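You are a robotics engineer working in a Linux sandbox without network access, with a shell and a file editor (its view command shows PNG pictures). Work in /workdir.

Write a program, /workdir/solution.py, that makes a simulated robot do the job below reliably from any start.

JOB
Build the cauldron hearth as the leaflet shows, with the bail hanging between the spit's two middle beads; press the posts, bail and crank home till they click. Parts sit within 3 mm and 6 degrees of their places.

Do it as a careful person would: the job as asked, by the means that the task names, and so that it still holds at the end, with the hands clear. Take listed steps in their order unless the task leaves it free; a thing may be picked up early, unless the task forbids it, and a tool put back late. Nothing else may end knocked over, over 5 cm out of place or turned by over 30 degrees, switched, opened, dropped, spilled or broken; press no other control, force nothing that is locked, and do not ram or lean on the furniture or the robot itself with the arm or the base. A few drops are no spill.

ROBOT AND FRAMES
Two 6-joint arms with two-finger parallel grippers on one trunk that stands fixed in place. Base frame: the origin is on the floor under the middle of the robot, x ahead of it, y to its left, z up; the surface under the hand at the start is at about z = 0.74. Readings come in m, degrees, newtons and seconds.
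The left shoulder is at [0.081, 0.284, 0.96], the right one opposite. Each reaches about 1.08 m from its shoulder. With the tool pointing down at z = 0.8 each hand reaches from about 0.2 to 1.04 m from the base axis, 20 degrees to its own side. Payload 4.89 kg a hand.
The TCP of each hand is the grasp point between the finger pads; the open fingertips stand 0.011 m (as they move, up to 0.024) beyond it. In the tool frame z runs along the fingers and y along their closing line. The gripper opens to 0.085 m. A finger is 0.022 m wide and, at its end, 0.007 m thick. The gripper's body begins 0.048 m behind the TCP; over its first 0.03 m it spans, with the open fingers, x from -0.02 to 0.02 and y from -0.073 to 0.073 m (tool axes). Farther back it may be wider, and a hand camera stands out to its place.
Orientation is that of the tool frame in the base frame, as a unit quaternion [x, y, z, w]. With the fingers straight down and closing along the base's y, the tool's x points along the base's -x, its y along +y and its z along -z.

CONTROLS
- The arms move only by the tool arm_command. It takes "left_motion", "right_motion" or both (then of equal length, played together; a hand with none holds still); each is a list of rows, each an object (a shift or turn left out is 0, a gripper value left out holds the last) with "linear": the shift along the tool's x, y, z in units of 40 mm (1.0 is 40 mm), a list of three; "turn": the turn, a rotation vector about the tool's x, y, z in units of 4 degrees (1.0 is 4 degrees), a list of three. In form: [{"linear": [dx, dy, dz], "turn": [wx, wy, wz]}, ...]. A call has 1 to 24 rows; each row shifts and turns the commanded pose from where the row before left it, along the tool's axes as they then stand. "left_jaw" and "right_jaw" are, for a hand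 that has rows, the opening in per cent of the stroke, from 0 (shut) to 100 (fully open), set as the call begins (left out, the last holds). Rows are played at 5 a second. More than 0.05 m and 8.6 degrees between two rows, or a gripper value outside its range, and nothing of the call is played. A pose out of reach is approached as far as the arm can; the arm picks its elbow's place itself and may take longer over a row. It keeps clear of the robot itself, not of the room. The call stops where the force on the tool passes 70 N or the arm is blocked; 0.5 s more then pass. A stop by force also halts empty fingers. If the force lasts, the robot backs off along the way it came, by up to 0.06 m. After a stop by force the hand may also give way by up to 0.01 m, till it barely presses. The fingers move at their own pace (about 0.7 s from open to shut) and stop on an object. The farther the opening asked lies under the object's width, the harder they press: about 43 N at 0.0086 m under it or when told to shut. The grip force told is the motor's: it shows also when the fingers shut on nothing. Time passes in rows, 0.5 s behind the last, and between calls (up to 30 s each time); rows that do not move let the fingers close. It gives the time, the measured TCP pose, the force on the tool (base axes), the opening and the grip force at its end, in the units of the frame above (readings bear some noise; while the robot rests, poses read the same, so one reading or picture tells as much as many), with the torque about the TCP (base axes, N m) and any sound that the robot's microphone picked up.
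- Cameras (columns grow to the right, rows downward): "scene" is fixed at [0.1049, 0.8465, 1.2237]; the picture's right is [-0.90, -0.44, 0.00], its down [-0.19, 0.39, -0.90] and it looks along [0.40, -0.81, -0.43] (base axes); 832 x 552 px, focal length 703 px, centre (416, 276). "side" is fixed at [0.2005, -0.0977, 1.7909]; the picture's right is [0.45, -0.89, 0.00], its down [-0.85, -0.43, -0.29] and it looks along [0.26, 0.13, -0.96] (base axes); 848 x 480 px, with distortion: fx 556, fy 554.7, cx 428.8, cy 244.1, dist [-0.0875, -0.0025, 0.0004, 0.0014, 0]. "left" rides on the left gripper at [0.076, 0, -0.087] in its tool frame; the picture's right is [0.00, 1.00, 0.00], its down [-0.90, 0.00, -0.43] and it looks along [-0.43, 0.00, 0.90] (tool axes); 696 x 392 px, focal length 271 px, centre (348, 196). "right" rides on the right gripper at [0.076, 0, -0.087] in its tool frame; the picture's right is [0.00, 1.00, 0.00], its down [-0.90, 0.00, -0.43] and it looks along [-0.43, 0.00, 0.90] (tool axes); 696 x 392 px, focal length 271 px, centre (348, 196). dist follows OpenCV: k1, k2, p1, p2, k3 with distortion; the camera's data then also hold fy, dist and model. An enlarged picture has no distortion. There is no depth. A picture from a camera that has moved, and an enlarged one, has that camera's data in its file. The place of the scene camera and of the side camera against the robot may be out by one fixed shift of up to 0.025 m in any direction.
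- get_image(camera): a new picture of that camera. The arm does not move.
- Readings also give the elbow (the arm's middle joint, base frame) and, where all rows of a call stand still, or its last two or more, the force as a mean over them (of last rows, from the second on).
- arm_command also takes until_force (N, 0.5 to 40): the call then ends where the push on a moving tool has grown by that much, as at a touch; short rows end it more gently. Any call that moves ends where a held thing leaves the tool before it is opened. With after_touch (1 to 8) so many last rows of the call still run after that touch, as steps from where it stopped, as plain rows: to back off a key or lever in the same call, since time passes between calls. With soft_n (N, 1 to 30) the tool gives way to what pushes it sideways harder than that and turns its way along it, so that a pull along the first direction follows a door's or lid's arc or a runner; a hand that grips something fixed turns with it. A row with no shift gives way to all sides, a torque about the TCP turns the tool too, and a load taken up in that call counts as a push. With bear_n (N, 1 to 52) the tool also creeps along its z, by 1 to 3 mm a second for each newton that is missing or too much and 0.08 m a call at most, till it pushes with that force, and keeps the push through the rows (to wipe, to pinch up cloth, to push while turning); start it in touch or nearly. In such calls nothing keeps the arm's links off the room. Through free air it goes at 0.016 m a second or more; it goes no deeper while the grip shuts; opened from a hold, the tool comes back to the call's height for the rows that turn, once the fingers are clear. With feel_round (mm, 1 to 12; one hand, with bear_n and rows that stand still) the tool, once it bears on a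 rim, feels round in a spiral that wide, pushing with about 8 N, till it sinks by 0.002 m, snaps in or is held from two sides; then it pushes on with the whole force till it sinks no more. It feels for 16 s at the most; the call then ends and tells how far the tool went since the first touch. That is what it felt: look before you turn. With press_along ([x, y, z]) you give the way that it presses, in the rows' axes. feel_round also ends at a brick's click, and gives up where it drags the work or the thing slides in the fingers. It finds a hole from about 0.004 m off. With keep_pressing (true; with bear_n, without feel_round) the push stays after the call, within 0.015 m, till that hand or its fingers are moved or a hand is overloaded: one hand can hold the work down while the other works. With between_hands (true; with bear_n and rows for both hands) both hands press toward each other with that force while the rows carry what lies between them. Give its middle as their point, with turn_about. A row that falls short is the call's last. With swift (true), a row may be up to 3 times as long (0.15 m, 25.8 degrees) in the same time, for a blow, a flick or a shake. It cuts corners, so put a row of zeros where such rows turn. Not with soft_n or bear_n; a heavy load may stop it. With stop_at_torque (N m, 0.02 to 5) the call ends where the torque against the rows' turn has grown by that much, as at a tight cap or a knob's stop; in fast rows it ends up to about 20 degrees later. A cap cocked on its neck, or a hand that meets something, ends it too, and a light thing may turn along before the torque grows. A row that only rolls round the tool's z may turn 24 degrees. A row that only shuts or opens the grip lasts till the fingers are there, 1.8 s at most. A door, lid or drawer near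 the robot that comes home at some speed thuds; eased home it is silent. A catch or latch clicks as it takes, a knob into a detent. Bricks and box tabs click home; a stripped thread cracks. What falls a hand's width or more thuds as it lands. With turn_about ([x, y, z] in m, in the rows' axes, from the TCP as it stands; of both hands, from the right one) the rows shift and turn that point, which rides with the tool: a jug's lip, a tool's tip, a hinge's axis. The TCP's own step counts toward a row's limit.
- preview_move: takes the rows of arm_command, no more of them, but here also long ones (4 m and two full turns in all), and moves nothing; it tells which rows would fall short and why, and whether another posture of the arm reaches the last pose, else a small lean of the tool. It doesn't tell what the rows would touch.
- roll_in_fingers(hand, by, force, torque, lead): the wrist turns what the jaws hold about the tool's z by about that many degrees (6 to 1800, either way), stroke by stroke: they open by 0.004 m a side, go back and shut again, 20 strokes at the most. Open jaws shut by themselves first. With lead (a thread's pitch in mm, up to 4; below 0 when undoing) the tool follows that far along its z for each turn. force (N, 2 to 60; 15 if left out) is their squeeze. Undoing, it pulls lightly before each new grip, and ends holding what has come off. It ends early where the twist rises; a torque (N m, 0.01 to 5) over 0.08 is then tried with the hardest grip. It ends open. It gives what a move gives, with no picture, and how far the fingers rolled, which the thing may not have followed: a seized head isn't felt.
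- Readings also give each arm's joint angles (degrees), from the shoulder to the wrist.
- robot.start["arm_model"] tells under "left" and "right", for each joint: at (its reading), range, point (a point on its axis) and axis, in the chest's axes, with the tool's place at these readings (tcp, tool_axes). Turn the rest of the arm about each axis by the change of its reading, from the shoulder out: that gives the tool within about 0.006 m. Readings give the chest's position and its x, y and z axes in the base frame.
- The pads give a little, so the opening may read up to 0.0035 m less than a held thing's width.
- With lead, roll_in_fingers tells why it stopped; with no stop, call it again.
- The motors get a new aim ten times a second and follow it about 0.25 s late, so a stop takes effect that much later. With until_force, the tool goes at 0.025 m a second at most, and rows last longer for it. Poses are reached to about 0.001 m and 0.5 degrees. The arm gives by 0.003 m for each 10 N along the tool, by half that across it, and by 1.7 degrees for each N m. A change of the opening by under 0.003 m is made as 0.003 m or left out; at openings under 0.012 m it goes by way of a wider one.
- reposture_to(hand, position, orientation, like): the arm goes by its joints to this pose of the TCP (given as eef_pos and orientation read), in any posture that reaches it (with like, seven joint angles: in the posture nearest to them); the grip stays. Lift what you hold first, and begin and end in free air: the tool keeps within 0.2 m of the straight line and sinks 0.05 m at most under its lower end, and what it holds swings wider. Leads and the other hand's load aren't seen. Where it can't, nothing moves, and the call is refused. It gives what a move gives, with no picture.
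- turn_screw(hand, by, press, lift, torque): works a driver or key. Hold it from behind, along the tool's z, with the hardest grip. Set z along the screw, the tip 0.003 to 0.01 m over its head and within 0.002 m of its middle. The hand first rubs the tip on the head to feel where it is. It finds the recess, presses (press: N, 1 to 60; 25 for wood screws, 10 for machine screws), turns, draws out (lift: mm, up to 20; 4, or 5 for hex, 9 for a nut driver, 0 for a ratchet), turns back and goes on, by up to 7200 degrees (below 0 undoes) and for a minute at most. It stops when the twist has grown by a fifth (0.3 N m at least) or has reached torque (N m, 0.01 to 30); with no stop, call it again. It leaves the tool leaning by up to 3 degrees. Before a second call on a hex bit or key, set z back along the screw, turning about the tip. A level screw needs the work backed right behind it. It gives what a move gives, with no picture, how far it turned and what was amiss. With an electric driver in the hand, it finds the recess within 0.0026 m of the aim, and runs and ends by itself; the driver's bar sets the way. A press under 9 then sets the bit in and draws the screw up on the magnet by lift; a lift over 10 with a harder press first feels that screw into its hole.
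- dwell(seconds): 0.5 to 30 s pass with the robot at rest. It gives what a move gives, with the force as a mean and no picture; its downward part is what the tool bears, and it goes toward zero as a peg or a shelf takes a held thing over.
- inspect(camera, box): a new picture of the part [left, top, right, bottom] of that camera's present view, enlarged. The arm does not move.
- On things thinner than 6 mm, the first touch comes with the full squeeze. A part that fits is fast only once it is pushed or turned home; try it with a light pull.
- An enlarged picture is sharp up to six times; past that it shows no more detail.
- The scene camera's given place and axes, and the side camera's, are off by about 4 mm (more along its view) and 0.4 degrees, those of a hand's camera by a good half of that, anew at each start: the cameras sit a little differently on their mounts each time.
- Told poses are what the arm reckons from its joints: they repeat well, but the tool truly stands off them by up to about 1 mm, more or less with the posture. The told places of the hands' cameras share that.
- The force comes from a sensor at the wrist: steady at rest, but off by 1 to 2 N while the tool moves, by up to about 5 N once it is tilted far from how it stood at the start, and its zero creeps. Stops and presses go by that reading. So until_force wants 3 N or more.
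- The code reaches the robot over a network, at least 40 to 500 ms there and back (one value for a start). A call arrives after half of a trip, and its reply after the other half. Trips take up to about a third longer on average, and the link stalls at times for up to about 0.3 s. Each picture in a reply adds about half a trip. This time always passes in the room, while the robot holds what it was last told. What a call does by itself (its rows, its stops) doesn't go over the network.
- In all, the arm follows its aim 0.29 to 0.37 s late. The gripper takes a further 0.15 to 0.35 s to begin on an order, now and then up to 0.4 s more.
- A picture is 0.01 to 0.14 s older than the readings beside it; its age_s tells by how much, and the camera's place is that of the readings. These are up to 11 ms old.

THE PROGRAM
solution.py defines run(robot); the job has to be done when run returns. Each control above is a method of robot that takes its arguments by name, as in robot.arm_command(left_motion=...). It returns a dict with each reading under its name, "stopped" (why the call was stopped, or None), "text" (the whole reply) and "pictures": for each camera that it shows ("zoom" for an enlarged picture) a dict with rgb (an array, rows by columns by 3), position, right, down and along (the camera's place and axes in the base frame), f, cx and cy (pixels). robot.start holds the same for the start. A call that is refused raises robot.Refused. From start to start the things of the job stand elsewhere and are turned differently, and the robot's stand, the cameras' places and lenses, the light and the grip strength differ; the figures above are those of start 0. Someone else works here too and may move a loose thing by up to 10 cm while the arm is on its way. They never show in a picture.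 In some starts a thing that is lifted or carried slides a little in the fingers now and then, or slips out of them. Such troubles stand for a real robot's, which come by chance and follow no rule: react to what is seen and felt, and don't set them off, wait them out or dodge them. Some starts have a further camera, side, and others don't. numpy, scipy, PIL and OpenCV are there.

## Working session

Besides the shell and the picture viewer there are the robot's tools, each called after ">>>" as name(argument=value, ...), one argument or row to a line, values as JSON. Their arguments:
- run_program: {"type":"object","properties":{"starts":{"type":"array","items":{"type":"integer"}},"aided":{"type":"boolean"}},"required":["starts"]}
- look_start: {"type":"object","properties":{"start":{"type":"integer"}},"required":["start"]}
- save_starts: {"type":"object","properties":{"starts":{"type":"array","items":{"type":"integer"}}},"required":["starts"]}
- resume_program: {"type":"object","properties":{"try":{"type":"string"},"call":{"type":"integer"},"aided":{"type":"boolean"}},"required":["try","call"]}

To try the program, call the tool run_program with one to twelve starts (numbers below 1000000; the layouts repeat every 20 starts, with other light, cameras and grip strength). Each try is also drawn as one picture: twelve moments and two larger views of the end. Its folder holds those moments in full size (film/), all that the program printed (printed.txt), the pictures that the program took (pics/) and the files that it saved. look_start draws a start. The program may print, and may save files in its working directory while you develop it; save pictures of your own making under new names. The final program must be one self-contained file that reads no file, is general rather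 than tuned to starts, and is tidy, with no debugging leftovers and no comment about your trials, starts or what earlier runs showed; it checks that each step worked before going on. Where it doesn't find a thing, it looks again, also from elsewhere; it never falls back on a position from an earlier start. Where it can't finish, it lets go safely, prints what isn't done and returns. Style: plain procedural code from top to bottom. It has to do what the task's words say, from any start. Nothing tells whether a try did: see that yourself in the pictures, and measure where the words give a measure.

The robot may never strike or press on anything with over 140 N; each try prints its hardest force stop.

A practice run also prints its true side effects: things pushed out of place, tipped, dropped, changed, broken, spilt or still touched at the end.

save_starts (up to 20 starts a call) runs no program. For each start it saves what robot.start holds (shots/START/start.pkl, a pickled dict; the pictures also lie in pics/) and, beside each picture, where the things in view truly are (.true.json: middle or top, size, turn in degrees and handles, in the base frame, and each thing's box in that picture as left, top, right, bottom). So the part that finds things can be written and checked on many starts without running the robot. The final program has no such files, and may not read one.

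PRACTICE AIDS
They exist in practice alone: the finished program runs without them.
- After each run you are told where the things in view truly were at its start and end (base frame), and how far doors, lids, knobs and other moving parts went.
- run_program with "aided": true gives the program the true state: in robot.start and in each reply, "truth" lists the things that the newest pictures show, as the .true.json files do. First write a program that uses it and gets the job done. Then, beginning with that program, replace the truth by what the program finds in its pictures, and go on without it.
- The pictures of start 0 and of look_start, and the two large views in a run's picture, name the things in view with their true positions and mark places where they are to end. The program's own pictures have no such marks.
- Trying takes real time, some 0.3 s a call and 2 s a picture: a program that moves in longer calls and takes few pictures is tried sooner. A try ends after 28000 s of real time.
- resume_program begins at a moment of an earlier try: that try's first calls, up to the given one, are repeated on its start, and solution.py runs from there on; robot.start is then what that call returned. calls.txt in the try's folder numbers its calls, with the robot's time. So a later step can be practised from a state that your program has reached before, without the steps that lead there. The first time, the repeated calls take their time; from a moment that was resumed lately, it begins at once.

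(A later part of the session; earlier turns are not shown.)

>>> run_program(
  starts=[38,43,47,28,29,30,31,32,33,34,35,37],
)

```text
start 38: the program ran to its end; ended at 1798 s after 847 calls; force stops 0; side effects: none; picture: runs/031_start38/film.png
truly, at the start (base frame, m): hearth base middle [0.634, -0.032, 0.757], turned -87.0 degrees; fire light middle [0.555, 0.244, 0.762], turned -130.0 degrees; hearth stone middle [0.429, 0.263, 0.753], turned 119.0 degrees; hearth stone middle [0.626, 0.184, 0.753], turned -68.0 degrees; hearth stone middle [0.516, 0.154, 0.753], turned 176.0 degrees; hearth stone middle [0.731, 0.322, 0.753], turned 176.0 degrees; hearth stone middle [0.752, 0.251, 0.753], turned -67.0 degrees; small pumpkin middle [0.436, 0.193, 0.758], turned 96.0 degrees; small pumpkin middle [0.516, 0.302, 0.758], turned 174.0 degrees; toy broom middle [0.695, 0.197, 0.792], turned -87.0 degrees; headstone middle [0.691, 0.262, 0.771], turned -87.0 degrees; lugged cauldron middle [0.544, -0.231, 0.769], turned -55.0 degrees; potion plug middle [0.814, -0.292, 0.77], turned -168.0 degrees; beaded spit middle [0.5, -0.052, 0.762], turned -177.0 degrees; big spit gear middle [0.434, -0.041, 0.749], turned 53.0 degrees; little spit gear middle [0.645, -0.301, 0.751], turned -13.0 degrees
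truly, at the end (base frame, m): hearth base middle [0.637, -0.032, 0.757], turned -88.0 degrees; fire light middle [0.637, -0.033, 0.773], turned -105.0 degrees; hearth stone middle [0.609, -0.055, 0.769], turned 0.0 degrees; hearth stone middle [0.673, -0.031, 0.769], turned -78.0 degrees; hearth stone middle [0.647, 0.003, 0.769], turned 117.0 degrees; hearth stone middle [0.649, -0.067, 0.769], turned 174.0 degrees; hearth stone middle [0.607, -0.012, 0.769], turned -79.0 degrees; small pumpkin middle [0.588, 0.042, 0.774], turned 83.0 degrees; small pumpkin middle [0.594, -0.11, 0.774], turned 138.0 degrees; toy broom middle [0.68, 0.045, 0.808], turned -108.0 degrees; headstone middle [0.688, -0.103, 0.777], turned -88.0 degrees; lugged cauldron middle [0.614, 0.007, 0.79], turned -10.0 degrees; potion plug middle [0.617, 0.012, 0.801], turned -97.0 degrees; beaded spit middle [0.631, -0.068, 0.784], turned 21.0 degrees; big spit gear middle [0.434, -0.041, 0.749], turned 53.0 degrees; little spit gear middle [0.645, -0.301, 0.751], turned -13.0 degrees
Trying again, as the stone is not where it was.
Trying again, as the left hand was stopped: stopped in row 11 (left hand): the held thing left the tool; the commanded pose is now the measured one.
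Trying again, as dropped on purpose.
Trying again, as not to be seen: full cauldron.
Trying again, as not to be seen: full cauldron.
FAILED spit with the cauldron not to be seen: full cauldron

start 43: the program ran to its end; ended at 1698 s after 802 calls; force stops 0; side effects: spit kit spit on the floor; picture: runs/031_start43/film.png
truly, at the start (base frame, m): hearth base middle [0.603, -0.16, 0.757], turned -90.0 degrees; fire light middle [0.534, 0.107, 0.762], turned -158.0 degrees; hearth stone middle [0.492, 0.169, 0.753], turned 143.0 degrees; hearth stone middle [0.624, -0.022, 0.753], turned 162.0 degrees; hearth stone middle [0.385, 0.179, 0.747], turned -172.0 degrees; hearth stone middle [0.731, 0.203, 0.752], turned -100.0 degrees; hearth stone middle [0.425, 0.055, 0.753], turned -29.0 degrees; small pumpkin middle [0.599, 0.164, 0.758], turned -170.0 degrees; small pumpkin middle [0.671, 0.205, 0.757], turned -119.0 degrees; toy broom middle [0.68, 0.065, 0.792], turned -90.0 degrees; headstone middle [0.68, 0.13, 0.771], turned -90.0 degrees; lugged cauldron middle [0.562, -0.322, 0.769], turned 90.0 degrees; potion plug middle [0.424, -0.249, 0.77], turned 179.0 degrees; beaded spit middle [0.468, -0.171, 0.762], turned 180.0 degrees; big spit gear middle [0.548, -0.522, 0.75], turned 94.0 degrees; little spit gear middle [0.435, -0.501, 0.751], turned 173.0 degrees
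truly, at the end (base frame, m): hearth base middle [0.605, -0.163, 0.757], turned -90.0 degrees; fire light middle [0.605, -0.163, 0.773], turned -108.0 degrees; hearth stone middle [0.576, -0.142, 0.769], turned 175.0 degrees; hearth stone middle [0.641, -0.163, 0.769], turned 154.0 degrees; hearth stone middle [0.575, -0.184, 0.769], turned -100.0 degrees; hearth stone middle [0.616, -0.198, 0.769], turned 152.0 degrees; hearth stone middle [0.616, -0.129, 0.769], turned -120.0 degrees; small pumpkin middle [0.559, -0.087, 0.774], turned 163.0 degrees; small pumpkin middle [0.558, -0.239, 0.774], turned 132.0 degrees; toy broom middle [0.651, -0.088, 0.808], turned -89.0 degrees; headstone middle [0.652, -0.236, 0.777], turned -90.0 degrees; lugged cauldron middle [0.485, 0.051, 0.769], turned 150.0 degrees; potion plug middle [0.485, 0.052, 0.782], turned -119.0 degrees; beaded spit middle [0.036, 0.45, 0.006], turned -141.0 degrees; big spit gear middle [0.548, -0.522, 0.75], turned 94.0 degrees; little spit gear middle [0.436, -0.501, 0.751], turned 173.0 degrees
Trying again, as dropped on purpose.
Trying again, as not to be seen: spit.
Trying again, as not to be seen: spit.
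FAILED spit with the cauldron not to be seen: spit

start 47: the program ran to its end; ended at 1759 s after 916 calls; force stops 0; side effects: none; picture: runs/031_start47/film.png
truly, at the start (base frame, m): hearth base middle [0.431, -0.063, 0.757], turned -89.0 degrees; fire light middle [0.242, 0.301, 0.76], turned 91.0 degrees; hearth stone middle [0.467, 0.21, 0.753], turned -153.0 degrees; hearth stone middle [0.337, 0.237, 0.753], turned 86.0 degrees; hearth stone middle [0.269, 0.118, 0.753], turned -170.0 degrees; hearth stone middle [0.461, 0.111, 0.753], turned 159.0 degrees; hearth stone middle [0.282, 0.047, 0.753], turned -146.0 degrees; small pumpkin middle [0.547, 0.274, 0.758], turned 39.0 degrees; small pumpkin middle [0.388, 0.266, 0.758], turned -91.0 degrees; toy broom middle [0.501, 0.164, 0.792], turned -89.0 degrees; headstone middle [0.499, 0.229, 0.771], turned -89.0 degrees; lugged cauldron middle [0.384, -0.227, 0.769], turned 143.0 degrees; potion plug middle [0.248, -0.148, 0.77], turned -74.0 degrees; beaded spit middle [0.297, -0.078, 0.762], turned -179.0 degrees; big spit gear middle [0.294, -0.382, 0.751], turned -144.0 degrees; little spit gear middle [0.362, -0.418, 0.751], turned -95.0 degrees
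truly, at the end (base frame, m): hearth base middle [0.433, -0.061, 0.757], turned -89.0 degrees; fire light middle [0.433, -0.061, 0.773], turned 31.0 degrees; hearth stone middle [0.404, -0.083, 0.769], turned -117.0 degrees; hearth stone middle [0.444, -0.095, 0.769], turned -36.0 degrees; hearth stone middle [0.404, -0.04, 0.769], turned -106.0 degrees; hearth stone middle [0.469, -0.061, 0.769], turned 144.0 degrees; hearth stone middle [0.444, -0.027, 0.769], turned 130.0 degrees; small pumpkin middle [0.388, -0.138, 0.774], turned -45.0 degrees; small pumpkin middle [0.385, 0.014, 0.774], turned -123.0 degrees; toy broom middle [0.478, 0.015, 0.808], turned -111.0 degrees; headstone middle [0.482, -0.133, 0.777], turned -89.0 degrees; lugged cauldron middle [0.433, -0.063, 0.828], turned -180.0 degrees; potion plug middle [0.432, -0.063, 0.84], turned -89.0 degrees; beaded spit middle [0.433, -0.074, 0.894], turned 176.0 degrees; big spit gear middle [0.434, -0.143, 0.893], turned 1.0 degrees; little spit gear middle [0.434, -0.153, 0.893], turned 0.0 degrees
Trying again, as dropped on purpose.
Trying again, as dropped on purpose.
Trying again, as the base is not where it was.
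Trying again, as the base is not where it was.
FAILED crank the base is not where it was

start 28: the program ran to its end; ended at 1764 s after 782 calls; force stops 0; side effects: none; picture: runs/031_start28/film.png
truly, at the start (base frame, m): hearth base middle [0.531, -0.03, 0.757], turned -87.0 degrees; fire light middle [0.634, 0.308, 0.762], turned 18.0 degrees; hearth stone middle [0.385, 0.206, 0.753], turned 108.0 degrees; hearth stone middle [0.328, 0.132, 0.752], turned -80.0 degrees; hearth stone middle [0.432, 0.221, 0.753], turned 152.0 degrees; hearth stone middle [0.51, 0.208, 0.753], turned -32.0 degrees; hearth stone middle [0.455, 0.093, 0.753], turned -172.0 degrees; small pumpkin middle [0.385, 0.359, 0.752], turned 77.0 degrees; small pumpkin middle [0.667, 0.233, 0.758], turned 123.0 degrees; toy broom middle [0.594, 0.199, 0.792], turned -87.0 degrees; headstone middle [0.59, 0.264, 0.771], turned -87.0 degrees; lugged cauldron middle [0.493, -0.196, 0.769], turned -16.0 degrees; potion plug middle [0.45, -0.38, 0.77], turned -171.0 degrees; beaded spit middle [0.397, -0.049, 0.762], turned -177.0 degrees; big spit gear middle [0.356, -0.291, 0.751], turned 172.0 degrees; little spit gear middle [0.409, -0.18, 0.751], turned -115.0 degrees
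truly, at the end (base frame, m): hearth base middle [0.532, -0.032, 0.757], turned -87.0 degrees; fire light middle [0.532, -0.032, 0.773], turned 45.0 degrees; hearth stone middle [0.545, -0.066, 0.769], turned -2.0 degrees; hearth stone middle [0.502, -0.012, 0.769], turned 37.0 degrees; hearth stone middle [0.504, -0.054, 0.769], turned -148.0 degrees; hearth stone middle [0.541, 0.003, 0.769], turned -142.0 degrees; hearth stone middle [0.568, -0.03, 0.769], turned -122.0 degrees; small pumpkin middle [0.49, -0.111, 0.774], turned 20.0 degrees; small pumpkin middle [0.482, 0.041, 0.774], turned 9.0 degrees; toy broom middle [0.574, 0.046, 0.808], turned -90.0 degrees; headstone middle [0.583, -0.101, 0.777], turned -87.0 degrees; lugged cauldron middle [0.446, 0.002, 0.784], turned 66.0 degrees; potion plug middle [0.438, 0.013, 0.775], turned -129.0 degrees; beaded spit middle [0.402, -0.02, 0.752], turned 150.0 degrees; big spit gear middle [0.357, -0.291, 0.751], turned 172.0 degrees; little spit gear middle [0.409, -0.18, 0.751], turned -115.0 degrees
Trying again, as the light is not where it was.
Trying again, as dropped on purpose.
Trying again, as not to be seen: full cauldron.
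Trying again, as not to be seen: full cauldron.
FAILED spit with the cauldron not to be seen: full cauldron

start 29: the program ran to its end; ended at 1496 s after 771 calls; force stops 0; side effects: none; picture: runs/031_start29/film.png
truly, at the start (base frame, m): hearth base middle [0.48, 0.043, 0.757], turned -90.0 degrees; fire light middle [0.577, 0.412, 0.76], turned 44.0 degrees; hearth stone middle [0.292, 0.162, 0.753], turned 50.0 degrees; hearth stone middle [0.497, 0.349, 0.753], turned -143.0 degrees; hearth stone middle [0.319, 0.24, 0.753], turned 137.0 degrees; hearth stone middle [0.512, 0.4, 0.753], turned -106.0 degrees; hearth stone middle [0.456, 0.407, 0.752], turned -94.0 degrees; small pumpkin middle [0.38, 0.417, 0.752], turned 104.0 degrees; small pumpkin middle [0.455, 0.176, 0.758], turned 144.0 degrees; toy broom middle [0.555, 0.268, 0.792], turned -90.0 degrees; headstone middle [0.555, 0.333, 0.771], turned -90.0 degrees; lugged cauldron middle [0.369, -0.131, 0.769], turned -162.0 degrees; potion plug middle [0.402, -0.287, 0.77], turned -74.0 degrees; beaded spit middle [0.345, 0.031, 0.762], turned 180.0 degrees; big spit gear middle [0.28, -0.164, 0.749], turned -21.0 degrees; little spit gear middle [0.51, -0.289, 0.751], turned -21.0 degrees
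truly, at the end (base frame, m): hearth base middle [0.481, 0.042, 0.757], turned -90.0 degrees; fire light middle [0.481, 0.042, 0.773], turned 42.0 degrees; hearth stone middle [0.517, 0.042, 0.769], turned 61.0 degrees; hearth stone middle [0.452, 0.063, 0.769], turned 164.0 degrees; hearth stone middle [0.492, 0.076, 0.769], turned -146.0 degrees; hearth stone middle [0.452, 0.021, 0.769], turned 120.0 degrees; hearth stone middle [0.492, 0.008, 0.769], turned 123.0 degrees; small pumpkin middle [0.435, -0.034, 0.774], turned 100.0 degrees; small pumpkin middle [0.435, 0.118, 0.774], turned 112.0 degrees; toy broom middle [0.527, 0.118, 0.808], turned -78.0 degrees; headstone middle [0.529, -0.03, 0.777], turned -90.0 degrees; lugged cauldron middle [0.501, -0.163, 0.775], turned 39.0 degrees; potion plug middle [0.491, -0.155, 0.773], turned -131.0 degrees; beaded spit middle [0.43, -0.201, 0.752], turned -40.0 degrees; big spit gear middle [0.28, -0.164, 0.749], turned -21.0 degrees; little spit gear middle [0.51, -0.289, 0.751], turned -21.0 degrees
Trying again, as dropped on purpose.
Trying again, as the full cauldron is not where it was.
Trying again, as not to be seen: full cauldron.
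FAILED spit with the cauldron not to be seen: full cauldron

start 30: the program ran to its end; ended at 2301 s after 1136 calls; force stops 0; side effects: none; picture: runs/031_start30/film.png
truly, at the start (base frame, m): hearth base middle [0.557, -0.034, 0.757], turned -85.0 degrees; fire light middle [0.402, 0.097, 0.762], turned -23.0 degrees; hearth stone middle [0.46, 0.241, 0.753], turned -79.0 degrees; hearth stone middle [0.556, 0.135, 0.753], turned -126.0 degrees; hearth stone middle [0.377, 0.27, 0.753], turned 168.0 degrees; hearth stone middle [0.659, 0.305, 0.753], turned -162.0 degrees; hearth stone middle [0.4, 0.204, 0.753], turned 118.0 degrees; small pumpkin middle [0.69, 0.224, 0.758], turned -99.0 degrees; small pumpkin middle [0.537, 0.332, 0.756], turned 62.0 degrees; toy broom middle [0.613, 0.197, 0.792], turned -85.0 degrees; headstone middle [0.607, 0.261, 0.771], turned -85.0 degrees; lugged cauldron middle [0.533, -0.196, 0.769], turned -156.0 degrees; potion plug middle [0.709, -0.303, 0.77], turned -173.0 degrees; beaded spit middle [0.424, -0.057, 0.762], turned -175.0 degrees; big spit gear middle [0.515, -0.278, 0.751], turned 22.0 degrees; little spit gear middle [0.596, -0.271, 0.751], turned -32.0 degrees
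truly, at the end (base frame, m): hearth base middle [0.556, -0.032, 0.757], turned -86.0 degrees; fire light middle [0.557, -0.033, 0.773], turned 35.0 degrees; hearth stone middle [0.565, 0.002, 0.769], turned 159.0 degrees; hearth stone middle [0.592, -0.03, 0.769], turned -141.0 degrees; hearth stone middle [0.529, -0.056, 0.769], turned -143.0 degrees; hearth stone middle [0.57, -0.066, 0.769], turned 67.0 degrees; hearth stone middle [0.526, -0.013, 0.769], turned 170.0 degrees; small pumpkin middle [0.505, 0.04, 0.774], turned -27.0 degrees; small pumpkin middle [0.516, -0.111, 0.774], turned 1.0 degrees; toy broom middle [0.597, 0.046, 0.808], turned -88.0 degrees; headstone middle [0.61, -0.101, 0.777], turned -85.0 degrees; lugged cauldron middle [0.556, -0.031, 0.827], turned 4.0 degrees; potion plug middle [0.555, -0.03, 0.84], turned 35.0 degrees; beaded spit middle [0.557, -0.043, 0.894], turned 4.0 degrees; big spit gear middle [0.562, -0.113, 0.893], turned -176.0 degrees; little spit gear middle [0.563, -0.123, 0.893], turned 4.0 degrees
Trying again, as dropped on purpose.
Trying again, as the full cauldron is not where it was.
Trying again, as not to be seen: full cauldron.
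Trying again, as dropped on purpose.
Trying again, as dropped on purpose.
Trying again, as dropped on purpose.

start 31: the program ran to its end; ended at 2905 s after 1461 calls; force stops 0; side effects: none; picture: runs/031_start31/film.png
truly, at the start (base frame, m): hearth base middle [0.617, -0.018, 0.757], turned -87.0 degrees; fire light middle [0.403, 0.265, 0.76], turned 84.0 degrees; hearth stone middle [0.592, 0.326, 0.753], turned -78.0 degrees; hearth stone middle [0.634, 0.301, 0.753], turned -178.0 degrees; hearth stone middle [0.536, 0.209, 0.753], turned 138.0 degrees; hearth stone middle [0.443, 0.339, 0.752], turned 52.0 degrees; hearth stone middle [0.703, 0.35, 0.752], turned -26.0 degrees; small pumpkin middle [0.726, 0.255, 0.758], turned -176.0 degrees; small pumpkin middle [0.537, 0.299, 0.758], turned 43.0 degrees; toy broom middle [0.681, 0.211, 0.792], turned -87.0 degrees; headstone middle [0.677, 0.276, 0.771], turned -87.0 degrees; lugged cauldron middle [0.596, -0.194, 0.769], turned 3.0 degrees; potion plug middle [0.664, -0.287, 0.77], turned 86.0 degrees; beaded spit middle [0.483, -0.036, 0.762], turned -177.0 degrees; big spit gear middle [0.54, -0.371, 0.751], turned -119.0 degrees; little spit gear middle [0.571, -0.311, 0.751], turned 153.0 degrees
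truly, at the end (base frame, m): hearth base middle [0.617, -0.019, 0.757], turned -87.0 degrees; fire light middle [0.618, -0.019, 0.773], turned 163.0 degrees; hearth stone middle [0.467, 0.139, 0.753], turned -29.0 degrees; hearth stone middle [0.626, 0.017, 0.769], turned 43.0 degrees; hearth stone middle [0.653, -0.017, 0.769], turned -110.0 degrees; hearth stone middle [0.59, -0.041, 0.769], turned -3.0 degrees; hearth stone middle [0.63, -0.052, 0.769], turned -76.0 degrees; small pumpkin middle [0.575, -0.097, 0.774], turned 156.0 degrees; small pumpkin middle [0.567, 0.055, 0.774], turned -2.0 degrees; toy broom middle [0.66, 0.06, 0.808], turned -98.0 degrees; headstone middle [0.669, -0.088, 0.777], turned -87.0 degrees; lugged cauldron middle [0.462, -0.156, 0.775], turned -68.0 degrees; potion plug middle [0.451, -0.161, 0.771], turned 150.0 degrees; beaded spit middle [0.436, -0.197, 0.757], turned -148.0 degrees; big spit gear middle [0.54, -0.371, 0.751], turned -119.0 degrees; little spit gear middle [0.571, -0.312, 0.751], turned 153.0 degrees
Trying again, as the light is not where it was.
Trying again, as the stone is not to be made out in the fingers.
Trying again, as the stone is not to be made out in the fingers.
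Trying again, as the stone is not to be made out in the fingers.
Trying again, as the stone is not to be made out in the fingers.
Trying again, as the stone is not to be made out in the fingers.
Trying again, as the stone is not to be made out in the fingers.
Trying again, as the stone is not to be made out in the fingers.
FAILED stone the stone is not to be made out in the fingers
Trying again, as the stone is not to be made out in the fingers.
Trying again, as the broom is not to be made out in the fingers.
Trying again, as dropped on purpose.
Trying again, as dropped on purpose.
Trying again, as not to be seen: full cauldron.
FAILED spit with the cauldron not to be seen: full cauldron

start 32: the program ran to its end; ended at 2525 s after 1173 calls; force stops 0; side effects: none; picture: runs/031_start32/film.png
truly, at the start (base frame, m): hearth base middle [0.595, -0.024, 0.757], turned -96.0 degrees; fire light middle [0.484, 0.174, 0.762], turned 74.0 degrees; hearth stone middle [0.516, 0.316, 0.753], turned -86.0 degrees; hearth stone middle [0.664, 0.156, 0.753], turned 7.0 degrees; hearth stone middle [0.502, 0.242, 0.753], turned -38.0 degrees; hearth stone middle [0.629, 0.103, 0.753], turned -118.0 degrees; hearth stone middle [0.559, 0.315, 0.753], turned -4.0 degrees; small pumpkin middle [0.596, 0.205, 0.758], turned 36.0 degrees; small pumpkin middle [0.737, 0.276, 0.758], turned 36.0 degrees; toy broom middle [0.693, 0.192, 0.792], turned -96.0 degrees; headstone middle [0.699, 0.256, 0.771], turned -96.0 degrees; lugged cauldron middle [0.56, -0.195, 0.769], turned 122.0 degrees; potion plug middle [0.457, -0.315, 0.77], turned 21.0 degrees; beaded spit middle [0.459, -0.022, 0.762], turned 174.0 degrees; big spit gear middle [0.639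, -0.347, 0.751], turned -161.0 degrees; little spit gear middle [0.461, -0.378, 0.749], turned -17.0 degrees
truly, at the end (base frame, m): hearth base middle [0.569, -0.082, 0.757], turned -93.0 degrees; fire light middle [0.569, -0.082, 0.773], turned 107.0 degrees; hearth stone middle [0.578, -0.118, 0.769], turned -118.0 degrees; hearth stone middle [0.582, -0.049, 0.769], turned -79.0 degrees; hearth stone middle [0.541, -0.06, 0.769], turned -147.0 degrees; hearth stone middle [0.605, -0.085, 0.769], turned -167.0 degrees; hearth stone middle [0.539, -0.101, 0.769], turned -118.0 degrees; small pumpkin middle [0.528, -0.004, 0.774], turned 2.0 degrees; small pumpkin middle [0.518, -0.155, 0.774], turned 13.0 degrees; toy broom middle [0.626, -0.069, 0.769], turned 20.0 degrees; headstone middle [0.613, -0.157, 0.777], turned -93.0 degrees; lugged cauldron middle [0.455, -0.133, 0.771], turned 27.0 degrees; potion plug middle [0.445, -0.137, 0.779], turned -66.0 degrees; beaded spit middle [0.444, -0.154, 0.788], turned 19.0 degrees; big spit gear middle [0.622, -0.4, 0.751], turned -159.0 degrees; little spit gear middle [0.462, -0.445, 0.745], turned -4.0 degrees
Trying again, as the left hand was stopped: stopped in row 7 (left hand): the held thing left the tool; the commanded pose is now the measured one.
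Trying again, as the stone does not go in.
Trying again, as the stone is not where it was.
Trying again, as the base is not where it was.
Trying again, as the post is not to be made out in the fingers.
Trying again, as the full cauldron is not where it was.
Trying again, as not to be seen: full cauldron.
Trying again, as not to be seen: full cauldron.
FAILED spit with the cauldron dropped on purpose

start 33: the program ran to its end; ended at 1756 s after 922 calls; force stops 0; side effects: none; picture: runs/031_start33/film.png
truly, at the start (base frame, m): hearth base middle [0.43, -0.007, 0.757], turned -90.0 degrees; fire light middle [0.33, 0.283, 0.762], turned 86.0 degrees; hearth stone middle [0.252, 0.347, 0.753], turned -70.0 degrees; hearth stone middle [0.243, 0.122, 0.753], turned 164.0 degrees; hearth stone middle [0.256, 0.207, 0.753], turned 164.0 degrees; hearth stone middle [0.44, 0.176, 0.753], turned 160.0 degrees; hearth stone middle [0.265, 0.28, 0.753], turned 132.0 degrees; small pumpkin middle [0.452, 0.325, 0.758], turned 5.0 degrees; small pumpkin middle [0.391, 0.306, 0.758], turned -60.0 degrees; toy broom middle [0.505, 0.218, 0.792], turned -90.0 degrees; headstone middle [0.505, 0.283, 0.771], turned -90.0 degrees; lugged cauldron middle [0.374, -0.19, 0.769], turned 165.0 degrees; potion plug middle [0.402, -0.403, 0.764], turned -35.0 degrees; beaded spit middle [0.295, -0.019, 0.762], turned 180.0 degrees; big spit gear middle [0.401, -0.329, 0.751], turned 157.0 degrees; little spit gear middle [0.244, -0.076, 0.751], turned -70.0 degrees
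truly, at the end (base frame, m): hearth base middle [0.431, -0.007, 0.757], turned -90.0 degrees; fire light middle [0.432, -0.007, 0.773], turned 117.0 degrees; hearth stone middle [0.443, -0.041, 0.769], turned 95.0 degrees; hearth stone middle [0.442, 0.027, 0.769], turned 80.0 degrees; hearth stone middle [0.402, 0.014, 0.769], turned -146.0 degrees; hearth stone middle [0.467, -0.007, 0.769], turned 136.0 degrees; hearth stone middle [0.403, -0.028, 0.769], turned -95.0 degrees; small pumpkin middle [0.386, -0.083, 0.774], turned -41.0 degrees; small pumpkin middle [0.385, 0.069, 0.774], turned -97.0 degrees; toy broom middle [0.477, 0.069, 0.808], turned -115.0 degrees; headstone middle [0.48, -0.078, 0.777], turned -90.0 degrees; lugged cauldron middle [0.432, -0.006, 0.828], turned -180.0 degrees; potion plug middle [0.432, -0.005, 0.84], turned 31.0 degrees; beaded spit middle [0.431, -0.018, 0.894], turned 180.0 degrees; big spit gear middle [0.431, -0.087, 0.893], turned 0.0 degrees; little spit gear middle [0.431, -0.098, 0.893], turned 0.0 degrees
Trying again, as the headstone does not sit in its place.
Trying again, as dropped on purpose.

start 34: the program ran to its end; ended at 1612 s after 913 calls; force stops 0; side effects: none; picture: runs/031_start34/film.png
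truly, at the start (base frame, m): hearth base middle [0.442, 0.017, 0.757], turned -91.0 degrees; fire light middle [0.281, 0.335, 0.762], turned 0.0 degrees; hearth stone middle [0.27, 0.243, 0.753], turned 175.0 degrees; hearth stone middle [0.393, 0.351, 0.753], turned 153.0 degrees; hearth stone middle [0.606, 0.256, 0.753], turned 69.0 degrees; hearth stone middle [0.266, 0.207, 0.753], turned 10.0 degrees; hearth stone middle [0.264, 0.417, 0.747], turned -59.0 degrees; small pumpkin middle [0.439, 0.372, 0.758], turned 10.0 degrees; small pumpkin middle [0.416, 0.198, 0.758], turned 40.0 degrees; toy broom middle [0.521, 0.241, 0.792], turned -91.0 degrees; headstone middle [0.522, 0.306, 0.771], turned -91.0 degrees; lugged cauldron middle [0.395, -0.166, 0.769], turned -59.0 degrees; potion plug middle [0.319, -0.249, 0.77], turned -80.0 degrees; beaded spit middle [0.307, 0.008, 0.762], turned 179.0 degrees; big spit gear middle [0.279, -0.188, 0.751], turned -158.0 degrees; little spit gear middle [0.441, -0.251, 0.751], turned 71.0 degrees
truly, at the end (base frame, m): hearth base middle [0.443, 0.02, 0.757], turned -91.0 degrees; fire light middle [0.444, 0.02, 0.773], turned 12.0 degrees; hearth stone middle [0.415, 0.041, 0.769], turned -160.0 degrees; hearth stone middle [0.414, 0.0, 0.769], turned 22.0 degrees; hearth stone middle [0.48, 0.019, 0.769], turned 132.0 degrees; hearth stone middle [0.455, 0.054, 0.769], turned -28.0 degrees; hearth stone middle [0.454, -0.014, 0.769], turned 85.0 degrees; small pumpkin middle [0.396, -0.056, 0.774], turned -47.0 degrees; small pumpkin middle [0.399, 0.097, 0.774], turned 80.0 degrees; toy broom middle [0.49, 0.095, 0.808], turned -107.0 degrees; headstone middle [0.49, -0.053, 0.777], turned -91.0 degrees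; lugged cauldron middle [0.443, 0.019, 0.828], turned 6.0 degrees; potion plug middle [0.443, 0.02, 0.84], turned -24.0 degrees; beaded spit middle [0.443, 0.009, 0.894], turned 179.0 degrees; big spit gear middle [0.442, -0.068, 0.893], turned 179.0 degrees; little spit gear middle [0.44, -0.111, 0.751], turned -161.0 degrees
Trying again, as dropped on purpose.
Trying again, as dropped on purpose.
Trying again, as there is no grip for the little gear.
Trying again, as there is no grip for the little gear.
FAILED little gear there is no grip for the little gear
Trying again, as dropped on purpose.

start 35: the program ran to its end; ended at 2623 s after 1150 calls; force stops 0; side effects: none; picture: runs/031_start35/film.png
truly, at the start (base frame, m): hearth base middle [0.52, -0.014, 0.757], turned -88.0 degrees; fire light middle [0.394, 0.175, 0.762], turned 118.0 degrees; hearth stone middle [0.626, 0.258, 0.753], turned -178.0 degrees; hearth stone middle [0.524, 0.177, 0.753], turned -131.0 degrees; hearth stone middle [0.494, 0.342, 0.753], turned 91.0 degrees; hearth stone middle [0.511, 0.121, 0.753], turned 134.0 degrees; hearth stone middle [0.384, 0.115, 0.753], turned 133.0 degrees; small pumpkin middle [0.354, 0.318, 0.758], turned 122.0 degrees; small pumpkin middle [0.538, 0.226, 0.758], turned 160.0 degrees; toy broom middle [0.587, 0.214, 0.792], turned -88.0 degrees; headstone middle [0.585, 0.278, 0.771], turned -88.0 degrees; lugged cauldron middle [0.466, -0.188, 0.769], turned 120.0 degrees; potion plug middle [0.342, -0.116, 0.77], turned -95.0 degrees; beaded spit middle [0.386, -0.031, 0.762], turned -178.0 degrees; big spit gear middle [0.41, -0.309, 0.751], turned -94.0 degrees; little spit gear middle [0.387, -0.188,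 0.751], turned -101.0 degrees
truly, at the end (base frame, m): hearth base middle [0.519, -0.011, 0.757], turned -88.0 degrees; fire light middle [0.519, -0.011, 0.773], turned 164.0 degrees; hearth stone middle [0.49, -0.034, 0.769], turned 145.0 degrees; hearth stone middle [0.529, 0.023, 0.769], turned -72.0 degrees; hearth stone middle [0.532, -0.045, 0.769], turned 63.0 degrees; hearth stone middle [0.555, -0.01, 0.769], turned 85.0 degrees; hearth stone middle [0.489, 0.009, 0.769], turned 83.0 degrees; small pumpkin middle [0.476, -0.089, 0.774], turned 79.0 degrees; small pumpkin middle [0.47, 0.062, 0.774], turned 111.0 degrees; toy broom middle [0.51, 0.105, 0.762], turned -129.0 degrees; headstone middle [0.57, -0.081, 0.777], turned -89.0 degrees; lugged cauldron middle [0.519, -0.01, 0.828], turned -178.0 degrees; potion plug middle [0.519, -0.01, 0.84], turned -24.0 degrees; beaded spit middle [0.519, -0.022, 0.894], turned 2.0 degrees; big spit gear middle [0.522, -0.092, 0.893], turned -178.0 degrees; little spit gear middle [0.522, -0.102, 0.893], turned -176.0 degrees
Trying again, as the stone is not where it was.
Trying again, as dropped on purpose.
Trying again, as the full cauldron is not where it was.
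Trying again, as not to be seen: full cauldron.
Trying again, as dropped on purpose.
Trying again, as dropped on purpose.

start 37: the program ran to its end; ended at 1524 s after 770 calls; force stops 0; side effects: none; picture: runs/031_start37/film.png
truly, at the start (base frame, m): hearth base middle [0.588, 0.088, 0.757], turned -89.0 degrees; fire light middle [0.459, 0.331, 0.762], turned 88.0 degrees; hearth stone middle [0.409, 0.387, 0.753], turned -6.0 degrees; hearth stone middle [0.555, 0.463, 0.747], turned 132.0 degrees; hearth stone middle [0.386, 0.466, 0.747], turned 121.0 degrees; hearth stone middle [0.4, 0.22, 0.753], turned 50.0 degrees; hearth stone middle [0.559, 0.224, 0.753], turned -138.0 degrees; small pumpkin middle [0.506, 0.354, 0.758], turned 167.0 degrees; small pumpkin middle [0.559, 0.402, 0.758], turned 63.0 degrees; toy broom middle [0.659, 0.314, 0.792], turned -89.0 degrees; headstone middle [0.658, 0.379, 0.771], turned -89.0 degrees; lugged cauldron middle [0.561, -0.088, 0.769], turned 1.0 degrees; potion plug middle [0.566, -0.283, 0.768], turned -58.0 degrees; beaded spit middle [0.453, 0.073, 0.762], turned -179.0 degrees; big spit gear middle [0.488, -0.215, 0.751], turned -39.0 degrees; little spit gear middle [0.484, -0.067, 0.751], turned -114.0 degrees
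truly, at the end (base frame, m): hearth base middle [0.588, 0.086, 0.757], turned -89.0 degrees; fire light middle [0.588, 0.085, 0.773], turned 94.0 degrees; hearth stone middle [0.558, 0.107, 0.769], turned 6.0 degrees; hearth stone middle [0.56, 0.064, 0.769], turned 90.0 degrees; hearth stone middle [0.599, 0.052, 0.769], turned -34.0 degrees; hearth stone middle [0.598, 0.12, 0.769], turned -49.0 degrees; hearth stone middle [0.624, 0.087, 0.769], turned -138.0 degrees; small pumpkin middle [0.541, 0.16, 0.774], turned 149.0 degrees; small pumpkin middle [0.543, 0.009, 0.774], turned 25.0 degrees; toy broom middle [0.632, 0.162, 0.808], turned -79.0 degrees; headstone middle [0.637, 0.014, 0.777], turned -89.0 degrees; lugged cauldron middle [0.579, -0.243, 0.772], turned -102.0 degrees; potion plug middle [0.572, -0.234, 0.778], turned -124.0 degrees; beaded spit middle [0.593, -0.168, 0.76], turned -39.0 degrees; big spit gear middle [0.488, -0.217, 0.751], turned -39.0 degrees; little spit gear middle [0.483, -0.078, 0.751], turned -130.0 degrees
Trying again, as the light is not where it was.
Trying again, as dropped on purpose.
Trying again, as not to be seen: full cauldron.
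Trying again, as the right hand was stopped: stopped in row 11 (right hand): the held thing left the tool; the commanded pose is now the measured one.
FAILED spit with the cauldron the full cauldron is not where it was
```

```bash
cd /workdir; mkdir -p dev/old/src_031 && cp dev/src/* dev/old/src_031/; for s in 38 43 47 28 29 30 31 32 33 34 35 37; do echo "== $s"; grep -E "DROP|FAILED|TROUBLE|SHORTENED" runs/031_start$s/log.txt | cut -c1-200 | sed "s/'attempt', //" | head -14; done
```

```text
== 38
[246s c122] TROUBLE the stone is not where it was ['fit_in', 'take']
[747s c401] TROUBLE the left hand was stopped: stopped in row 11 (left hand): the held thing left the tool; the commanded pose is now the measured one ['fit_in', 'insert', 'line_up', 'trave
[1140s c584] DROP full cauldron 33 37 at [-0.014  0.008  0.161] tilt 90
[1144s c587] TROUBLE dropped on purpose ['hang', 'line_up', 'travel']
[1337s c675] TROUBLE not to be seen: full cauldron ['look_round', 'look_round']
[1548s c757] TROUBLE not to be seen: full cauldron ['look_round', 'look_round']
[1759s c839] TROUBLE not to be seen: full cauldron ['look_round', 'look_round']
[1759s c839] FAILED spit with the cauldron not to be seen: full cauldron
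== 43
[1058s c539] DROP spit 16 17 at [-0.121  0.214  0.093] tilt 90
[1062s c542] TROUBLE dropped on purpose ['hang', 'hook', 'travel']
[1248s c630] TROUBLE not to be seen: spit ['look_round', 'look_round']
[1456s c712] TROUBLE not to be seen: spit ['look_round', 'look_round']
[1658s c794] TROUBLE not to be seen: spit ['look_round', 'look_round']
[1658s c794] FAILED spit with the cauldron not to be seen: spit
== 47
[1056s c551] DROP big gear 14 38 at [-0.103 -0.209  0.034] tilt 45
[1061s c554] TROUBLE dropped on purpose ['slide_on', 'start_on', 'line_up', 'travel']
[1173s c616] SHORTENED
[1463s c756] DROP crank 28 54 at [ 0.041 -0.223  0.059] tilt 72
[1468s c759] TROUBLE dropped on purpose ['slide_on', 'start_on', 'line_up', 'travel']
[1554s c808] TROUBLE the base is not where it was ['slide_on', 'start_on', 'line_up', 'measure', 'compare']
[1624s c846] TROUBLE the base is not where it was ['slide_on', 'start_on', 'line_up', 'measure', 'compare']
[1721s c899] TROUBLE the base is not where it was ['slide_on', 'start_on', 'line_up', 'measure', 'compare']
[1721s c899] FAILED crank the base is not where it was
== 28
[147s c56] TROUBLE the light is not where it was ['fit_in', 'take']
[1068s c519] DROP full cauldron 16 22 at [-0.03  -0.009  0.156] tilt 90
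[1073s c522] TROUBLE dropped on purpose ['hang', 'line_up', 'travel']
[1279s c610] TROUBLE not to be seen: full cauldron ['look_round', 'look_round']
[1501s c692] TROUBLE not to be seen: full cauldron ['look_round', 'look_round']
[1722s c774] TROUBLE not to be seen: full cauldron ['look_round', 'look_round']
[1722s c774] FAILED spit with the cauldron not to be seen: full cauldron
== 29
[876s c505] DROP full cauldron 9 26 at [-0.11  -0.078  0.128] tilt 90
[879s c508] TROUBLE dropped on purpose ['hang', 'line_up', 'travel']
[1058s c591] TROUBLE the full cauldron is not where it was ['hang', 'hook', 'measure', 'compare']
[1243s c677] TROUBLE not to be seen: full cauldron ['look_round', 'look_round']
[1457s c763] TROUBLE not to be seen: full cauldron ['look_round', 'look_round']
[1457s c763] FAILED spit with the cauldron not to be seen: full cauldron
== 30
[975s c515] DROP full cauldron 28 101 at [-0.118 -0.213  0.098] tilt 79
[979s c518] TROUBLE dropped on purpose ['hang', 'line_up', 'travel']
[1106s c573] TROUBLE the full cauldron is not where it was ['hang', 'hook', 'measure', 'compare']
[1309s c660] TROUBLE not to be seen: full cauldron ['look_round', 'look_round']
[1590s c770] DROP big gear 14 32 at [-0.062 -0.158  0.035] tilt 51
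[1595s c773] TROUBLE dropped on purpose ['slide_on', 'start_on', 'line_up', 'travel']
[1704s c833] SHORTENED
[1869s c915] DROP little gear 17 44 at [ 0.015 -0.18   0.051] tilt 47
[1873s c918] TROUBLE dropped on purpose ['slide_on', 'start_on', 'line_up', 'travel']
[2080s c1027] DROP crank 9 12 at [ 0.001 -0.143  0.118] tilt 90
[2085s c1030] TROUBLE dropped on purpose ['slide_on', 'start_on', 'line_up', 'travel']
== 31
[136s c59] TROUBLE the light is not where it was ['fit_in', 'take']
[288s c140] TROUBLE the stone is not to be made out in the fingers ['fit_in', 'insert', 'line_up', 'measure']
[411s c197] TROUBLE the stone is not to be made out in the fingers ['fit_in', 'insert', 'line_up', 'measure']
[537s c257] TROUBLE the stone is not to be made out in the fingers ['fit_in', 'insert', 'line_up', 'measure']
[785s c397] TROUBLE the stone is not to be made out in the fingers ['fit_in', 'insert', 'line_up', 'measure']
[990s c507] TROUBLE the stone is not to be made out in the fingers ['fit_in', 'insert', 'line_up', 'measure']
[1112s c564] TROUBLE the stone is not to be made out in the fingers ['fit_in', 'insert', 'line_up', 'measure']
[1233s c620] TROUBLE the stone is not to be made out in the fingers ['fit_in', 'insert', 'line_up', 'measure']
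[1359s c680] TROUBLE the stone is not to be made out in the fingers ['fit_in', 'insert', 'line_up', 'measure']
[1359s c680] FAILED stone the stone is not to be made out in the fingers
[1581s c792] TROUBLE the stone is not to be made out in the fingers ['fit_in', 'insert', 'line_up', 'measure']
[1822s c921] TROUBLE the broom is not to be made out in the fingers ['fit_in', 'insert', 'line_up', 'measure']
[2341s c1211] DROP spit 2 13 at [-0.152 -0.061  0.046] tilt 90
[2345s c1214] TROUBLE dropped on purpose ['hang', 'hook', 'travel']
== 32
[290s c149] TROUBLE the left hand was stopped: stopped in row 7 (left hand): the held thing left the tool; the commanded pose is now the measured one ['fit_in', 'take', 'grip', 'carry', 'sw
[478s c248] TROUBLE the stone does not go in ['fit_in']
[788s c398] TROUBLE the stone is not where it was ['fit_in', 'take']
[1160s c605] TROUBLE the base is not where it was ['fit_in', 'insert', 'line_up', 'measure', 'compare']
[1251s c643] TROUBLE the post is not to be made out in the fingers ['fit_in', 'insert', 'line_up', 'measure']
[1683s c837] TROUBLE the full cauldron is not where it was ['hang', 'hook', 'measure', 'compare']
[1870s c923] TROUBLE not to be seen: full cauldron ['look_round', 'look_round']
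[2107s c1016] TROUBLE not to be seen: full cauldron ['look_round', 'look_round']
[2496s c1156] DROP full cauldron 51 66 at [-0.079 -0.039  0.152] tilt 90
[2501s c1159] TROUBLE dropped on purpose ['hang', 'line_up', 'travel']
[2501s c1159] FAILED spit with the cauldron dropped on purpose
== 33
[533s c275] TROUBLE the headstone does not sit in its place ['fit_in']
[1323s c706] SHORTENED
[1538s c807] DROP crank 5 10 at [-0.026 -0.186  0.101] tilt 95
[1542s c810] TROUBLE dropped on purpose ['slide_on', 'start_on', 'line_up', 'travel']
== 34
[921s c538] DROP big gear 0 32 at [-0.158 -0.199  0.019] tilt 6
[925s c541] TROUBLE dropped on purpose ['slide_on', 'start_on', 'line_up', 'travel']
[1025s c607] SHORTENED
[1182s c691] DROP little gear 42 44 at [-0.001 -0.127  0.132] tilt 90
[1186s c694] TROUBLE dropped on purpose ['slide_on', 'start_on', 'line_up', 'travel']
[1231s c727] TROUBLE there is no grip for the little gear ['slide_on', 'start_on', 'take', 'plan_for']
[1300s c757] TROUBLE there is no grip for the little gear ['slide_on', 'start_on', 'take', 'plan_for']
[1367s c787] TROUBLE there is no grip for the little gear ['slide_on', 'start_on', 'take', 'plan_for']
[1367s c787] FAILED little gear there is no grip for the little gear
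[1436s c811] DROP crank 19 52 at [-0.02  -0.272  0.056] tilt 76
[1441s c814] TROUBLE dropped on purpose ['slide_on', 'start_on', 'line_up', 'travel']
== 35
[407s c189] TROUBLE the stone is not where it was ['fit_in', 'take']
[1259s c574] DROP full cauldron 13 82 at [-0.036 -0.206  0.256] tilt 89
[1263s c577] TROUBLE dropped on purpose ['hang', 'line_up', 'travel']
[1383s c626] TROUBLE the full cauldron is not where it was ['hang', 'hook', 'measure', 'compare']
[1599s c710] TROUBLE not to be seen: full cauldron ['look_round', 'look_round']
[1898s c818] DROP big gear 22 32 at [-0.044 -0.142  0.073] tilt 72
[1903s c821] TROUBLE dropped on purpose ['slide_on', 'start_on', 'line_up', 'travel']
[2134s c930] DROP little gear 0 44 at [-0.135 -0.163  0.02 ] tilt 5
[2139s c933] TROUBLE dropped on purpose ['slide_on', 'start_on', 'line_up', 'travel']
[2264s c997] SHORTENED
[2471s c1087] SHORTENED
== 37
[138s c59] TROUBLE the light is not where it was ['fit_in', 'take']
[895s c506] DROP full cauldron 16 22 at [-0.031 -0.018  0.155] tilt 90
[899s c509] TROUBLE dropped on purpose ['hang', 'line_up', 'travel']
[1082s c598] TROUBLE not to be seen: full cauldron ['look_round', 'look_round']
[1346s c696] TROUBLE the right hand was stopped: stopped in row 11 (right hand): the held thing left the tool; the commanded pose is now the measured one ['hang', 'take', 'grip', 'carry', '
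[1486s c753] TROUBLE the full cauldron is not where it was ['hang', 'hook', 'make_room', 'take']
[1486s c753] FAILED spit with the cauldron the full cauldron is not where it was
```

```bash
cd /workdir; grep -n "" runs/031_start31/log.txt | sed -n 1,75p | cut -c1-190 | grep -v "refit" | head -70; ls runs/031_start31/*.jpg | head -30 | xargs -n1 basename | tr '\n' ' '
```

```text
1:[94s c52] CHECKPOINT survey
2:[94s c52] STEP light
4:[136s c59] TROUBLE the light is not where it was ['attempt', 'fit_in', 'take']
24:[185s c93] found light [0.377 0.211 0.742] 0
26:[231s c103] grip light left cost 1.39 tilt 0 [0.371 0.217 0.771] in part [ 0.  0. -1.] 0.0356
27:[239s c107] closed 0.0356 43.2 [ 0.21 -0.05  0.31] [ 0.07  -0.366  0.323]
28:[249s c114] measure_ light [0.75 0.62] [0.87 0.89] part [-0.4 -2.8  0.5  0.   0.3 -8.8] host [ 1.6  0.3  0.9 -0.1 -0.  -0.2] 0 4
29:[252s c117] measure_ light [0.77 0.76] [0.89 0.87] part [ 0.2 -0.4 -0.1 -0.5 -0.2  0.3] host [ 0.2 -0.6  0.8 -0.1 -0.   0. ] 0 4
30:[258s c120] in [ 0.5  0.1 -0.   0.  -0.2  0.3] [0.3 0.1 0.5]
31:[261s c124] sits_ light [0.72 0.69] [0.91 0.93] part [ 0.3  0.   1.  -0.2 -0.2 -0.1] host [-0.1  0.   0.9 -0.   0.  -0. ] 0 1
32:[261s c124] SITS light [ 0.5  0.   0.1 -0.1 -0.3 -0.1]
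33:[261s c124] CHECKPOINT s1
34:[261s c124] STEP stone
36:[276s c132] grip stone left cost 0.04 tilt 0 [0.535 0.205 0.774] in part [ 0.  0. -1.] 0.0216
37:[282s c136] closed 0.0216 44.2 [0.33 0.17 0.99] [-0.262 -0.036  0.332]
38:[288s c140] measure_ stone [0.43 0.3 ] [0.94 0.92] part [ 0.   0.   1.3 -0.   0.  -0. ] host [-0.2  0.3  1.  -0.   0.   0.1] 0 5
39:[288s c140] TROUBLE the stone is not to be made out in the fingers ['attempt', 'fit_in', 'insert', 'line_up', 'measure']
40:[293s c142] put down stone [0.466 0.14  0.754] tilt 0 tool 0
41:[299s c144]   let go at [ 0.5 -0.6 -6.9 -0.  -0.1  0.1] 9.4
61:[395s c186] grip stone left cost 0.19 tilt 0 [0.465 0.139 0.774] in part [ 0.  0. -1.] 0.0216
62:[402s c190] closed 0.0216 44.1 [0.36 0.37 0.43] [ 0.335 -0.363  0.229]
63:[408s c194] measure_ stone [0.49 0.65] [0.66 0.92] part [-0.  -0.   0.5  0.  -0.   0. ] host [ 2.8  0.6 -0.8 -0.   0.  -0.1] 0 6
64:[411s c197] measure_ stone [0.47 0.21] [0.91 0.89] part [-0.  -0.   2.9  0.  -0.  -0. ] host [-1.1 -0.4  0.8 -0.   0.  -0. ] 1 6
65:[411s c197] TROUBLE the stone is not to be made out in the fingers ['attempt', 'fit_in', 'insert', 'line_up', 'measure']
66:[415s c199] put down stone [0.466 0.14  0.754] tilt 0 tool 0
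67:[422s c201]   let go at [ 0.6 -0.3 -6.4 -0.  -0.1 -0.3] 9.3
001_refit_light.jpg 002_refit_light.jpg 003_measure_light.jpg 004_measure_light.jpg 005_sits_light.jpg 006_refit_stone.jpg 007_measure_stone.jpg 008_refit_stone.jpg 009_measure_stone.jpg 010_measure_stone.jpg 011_refit_stone.jpg 012_measure_stone.jpg 013_refit_stone.jpg 014_measure_stone.jpg 015_measure_stone.jpg 016_measure_stone.jpg 017_measure_stone.jpg 018_measure_stone.jpg 019_measure_stone.jpg 020_measure_stone.jpg 021_measure_stone.jpg 022_measure_stone.jpg 023_measure_stone.jpg 024_measure_stone.jpg 025_sits_stone.jpg 026_refit_stone.jpg 027_measure_stone.jpg 028_refit_stone.jpg 029_measure_stone.jpg 030_measure_stone.jpg 
```

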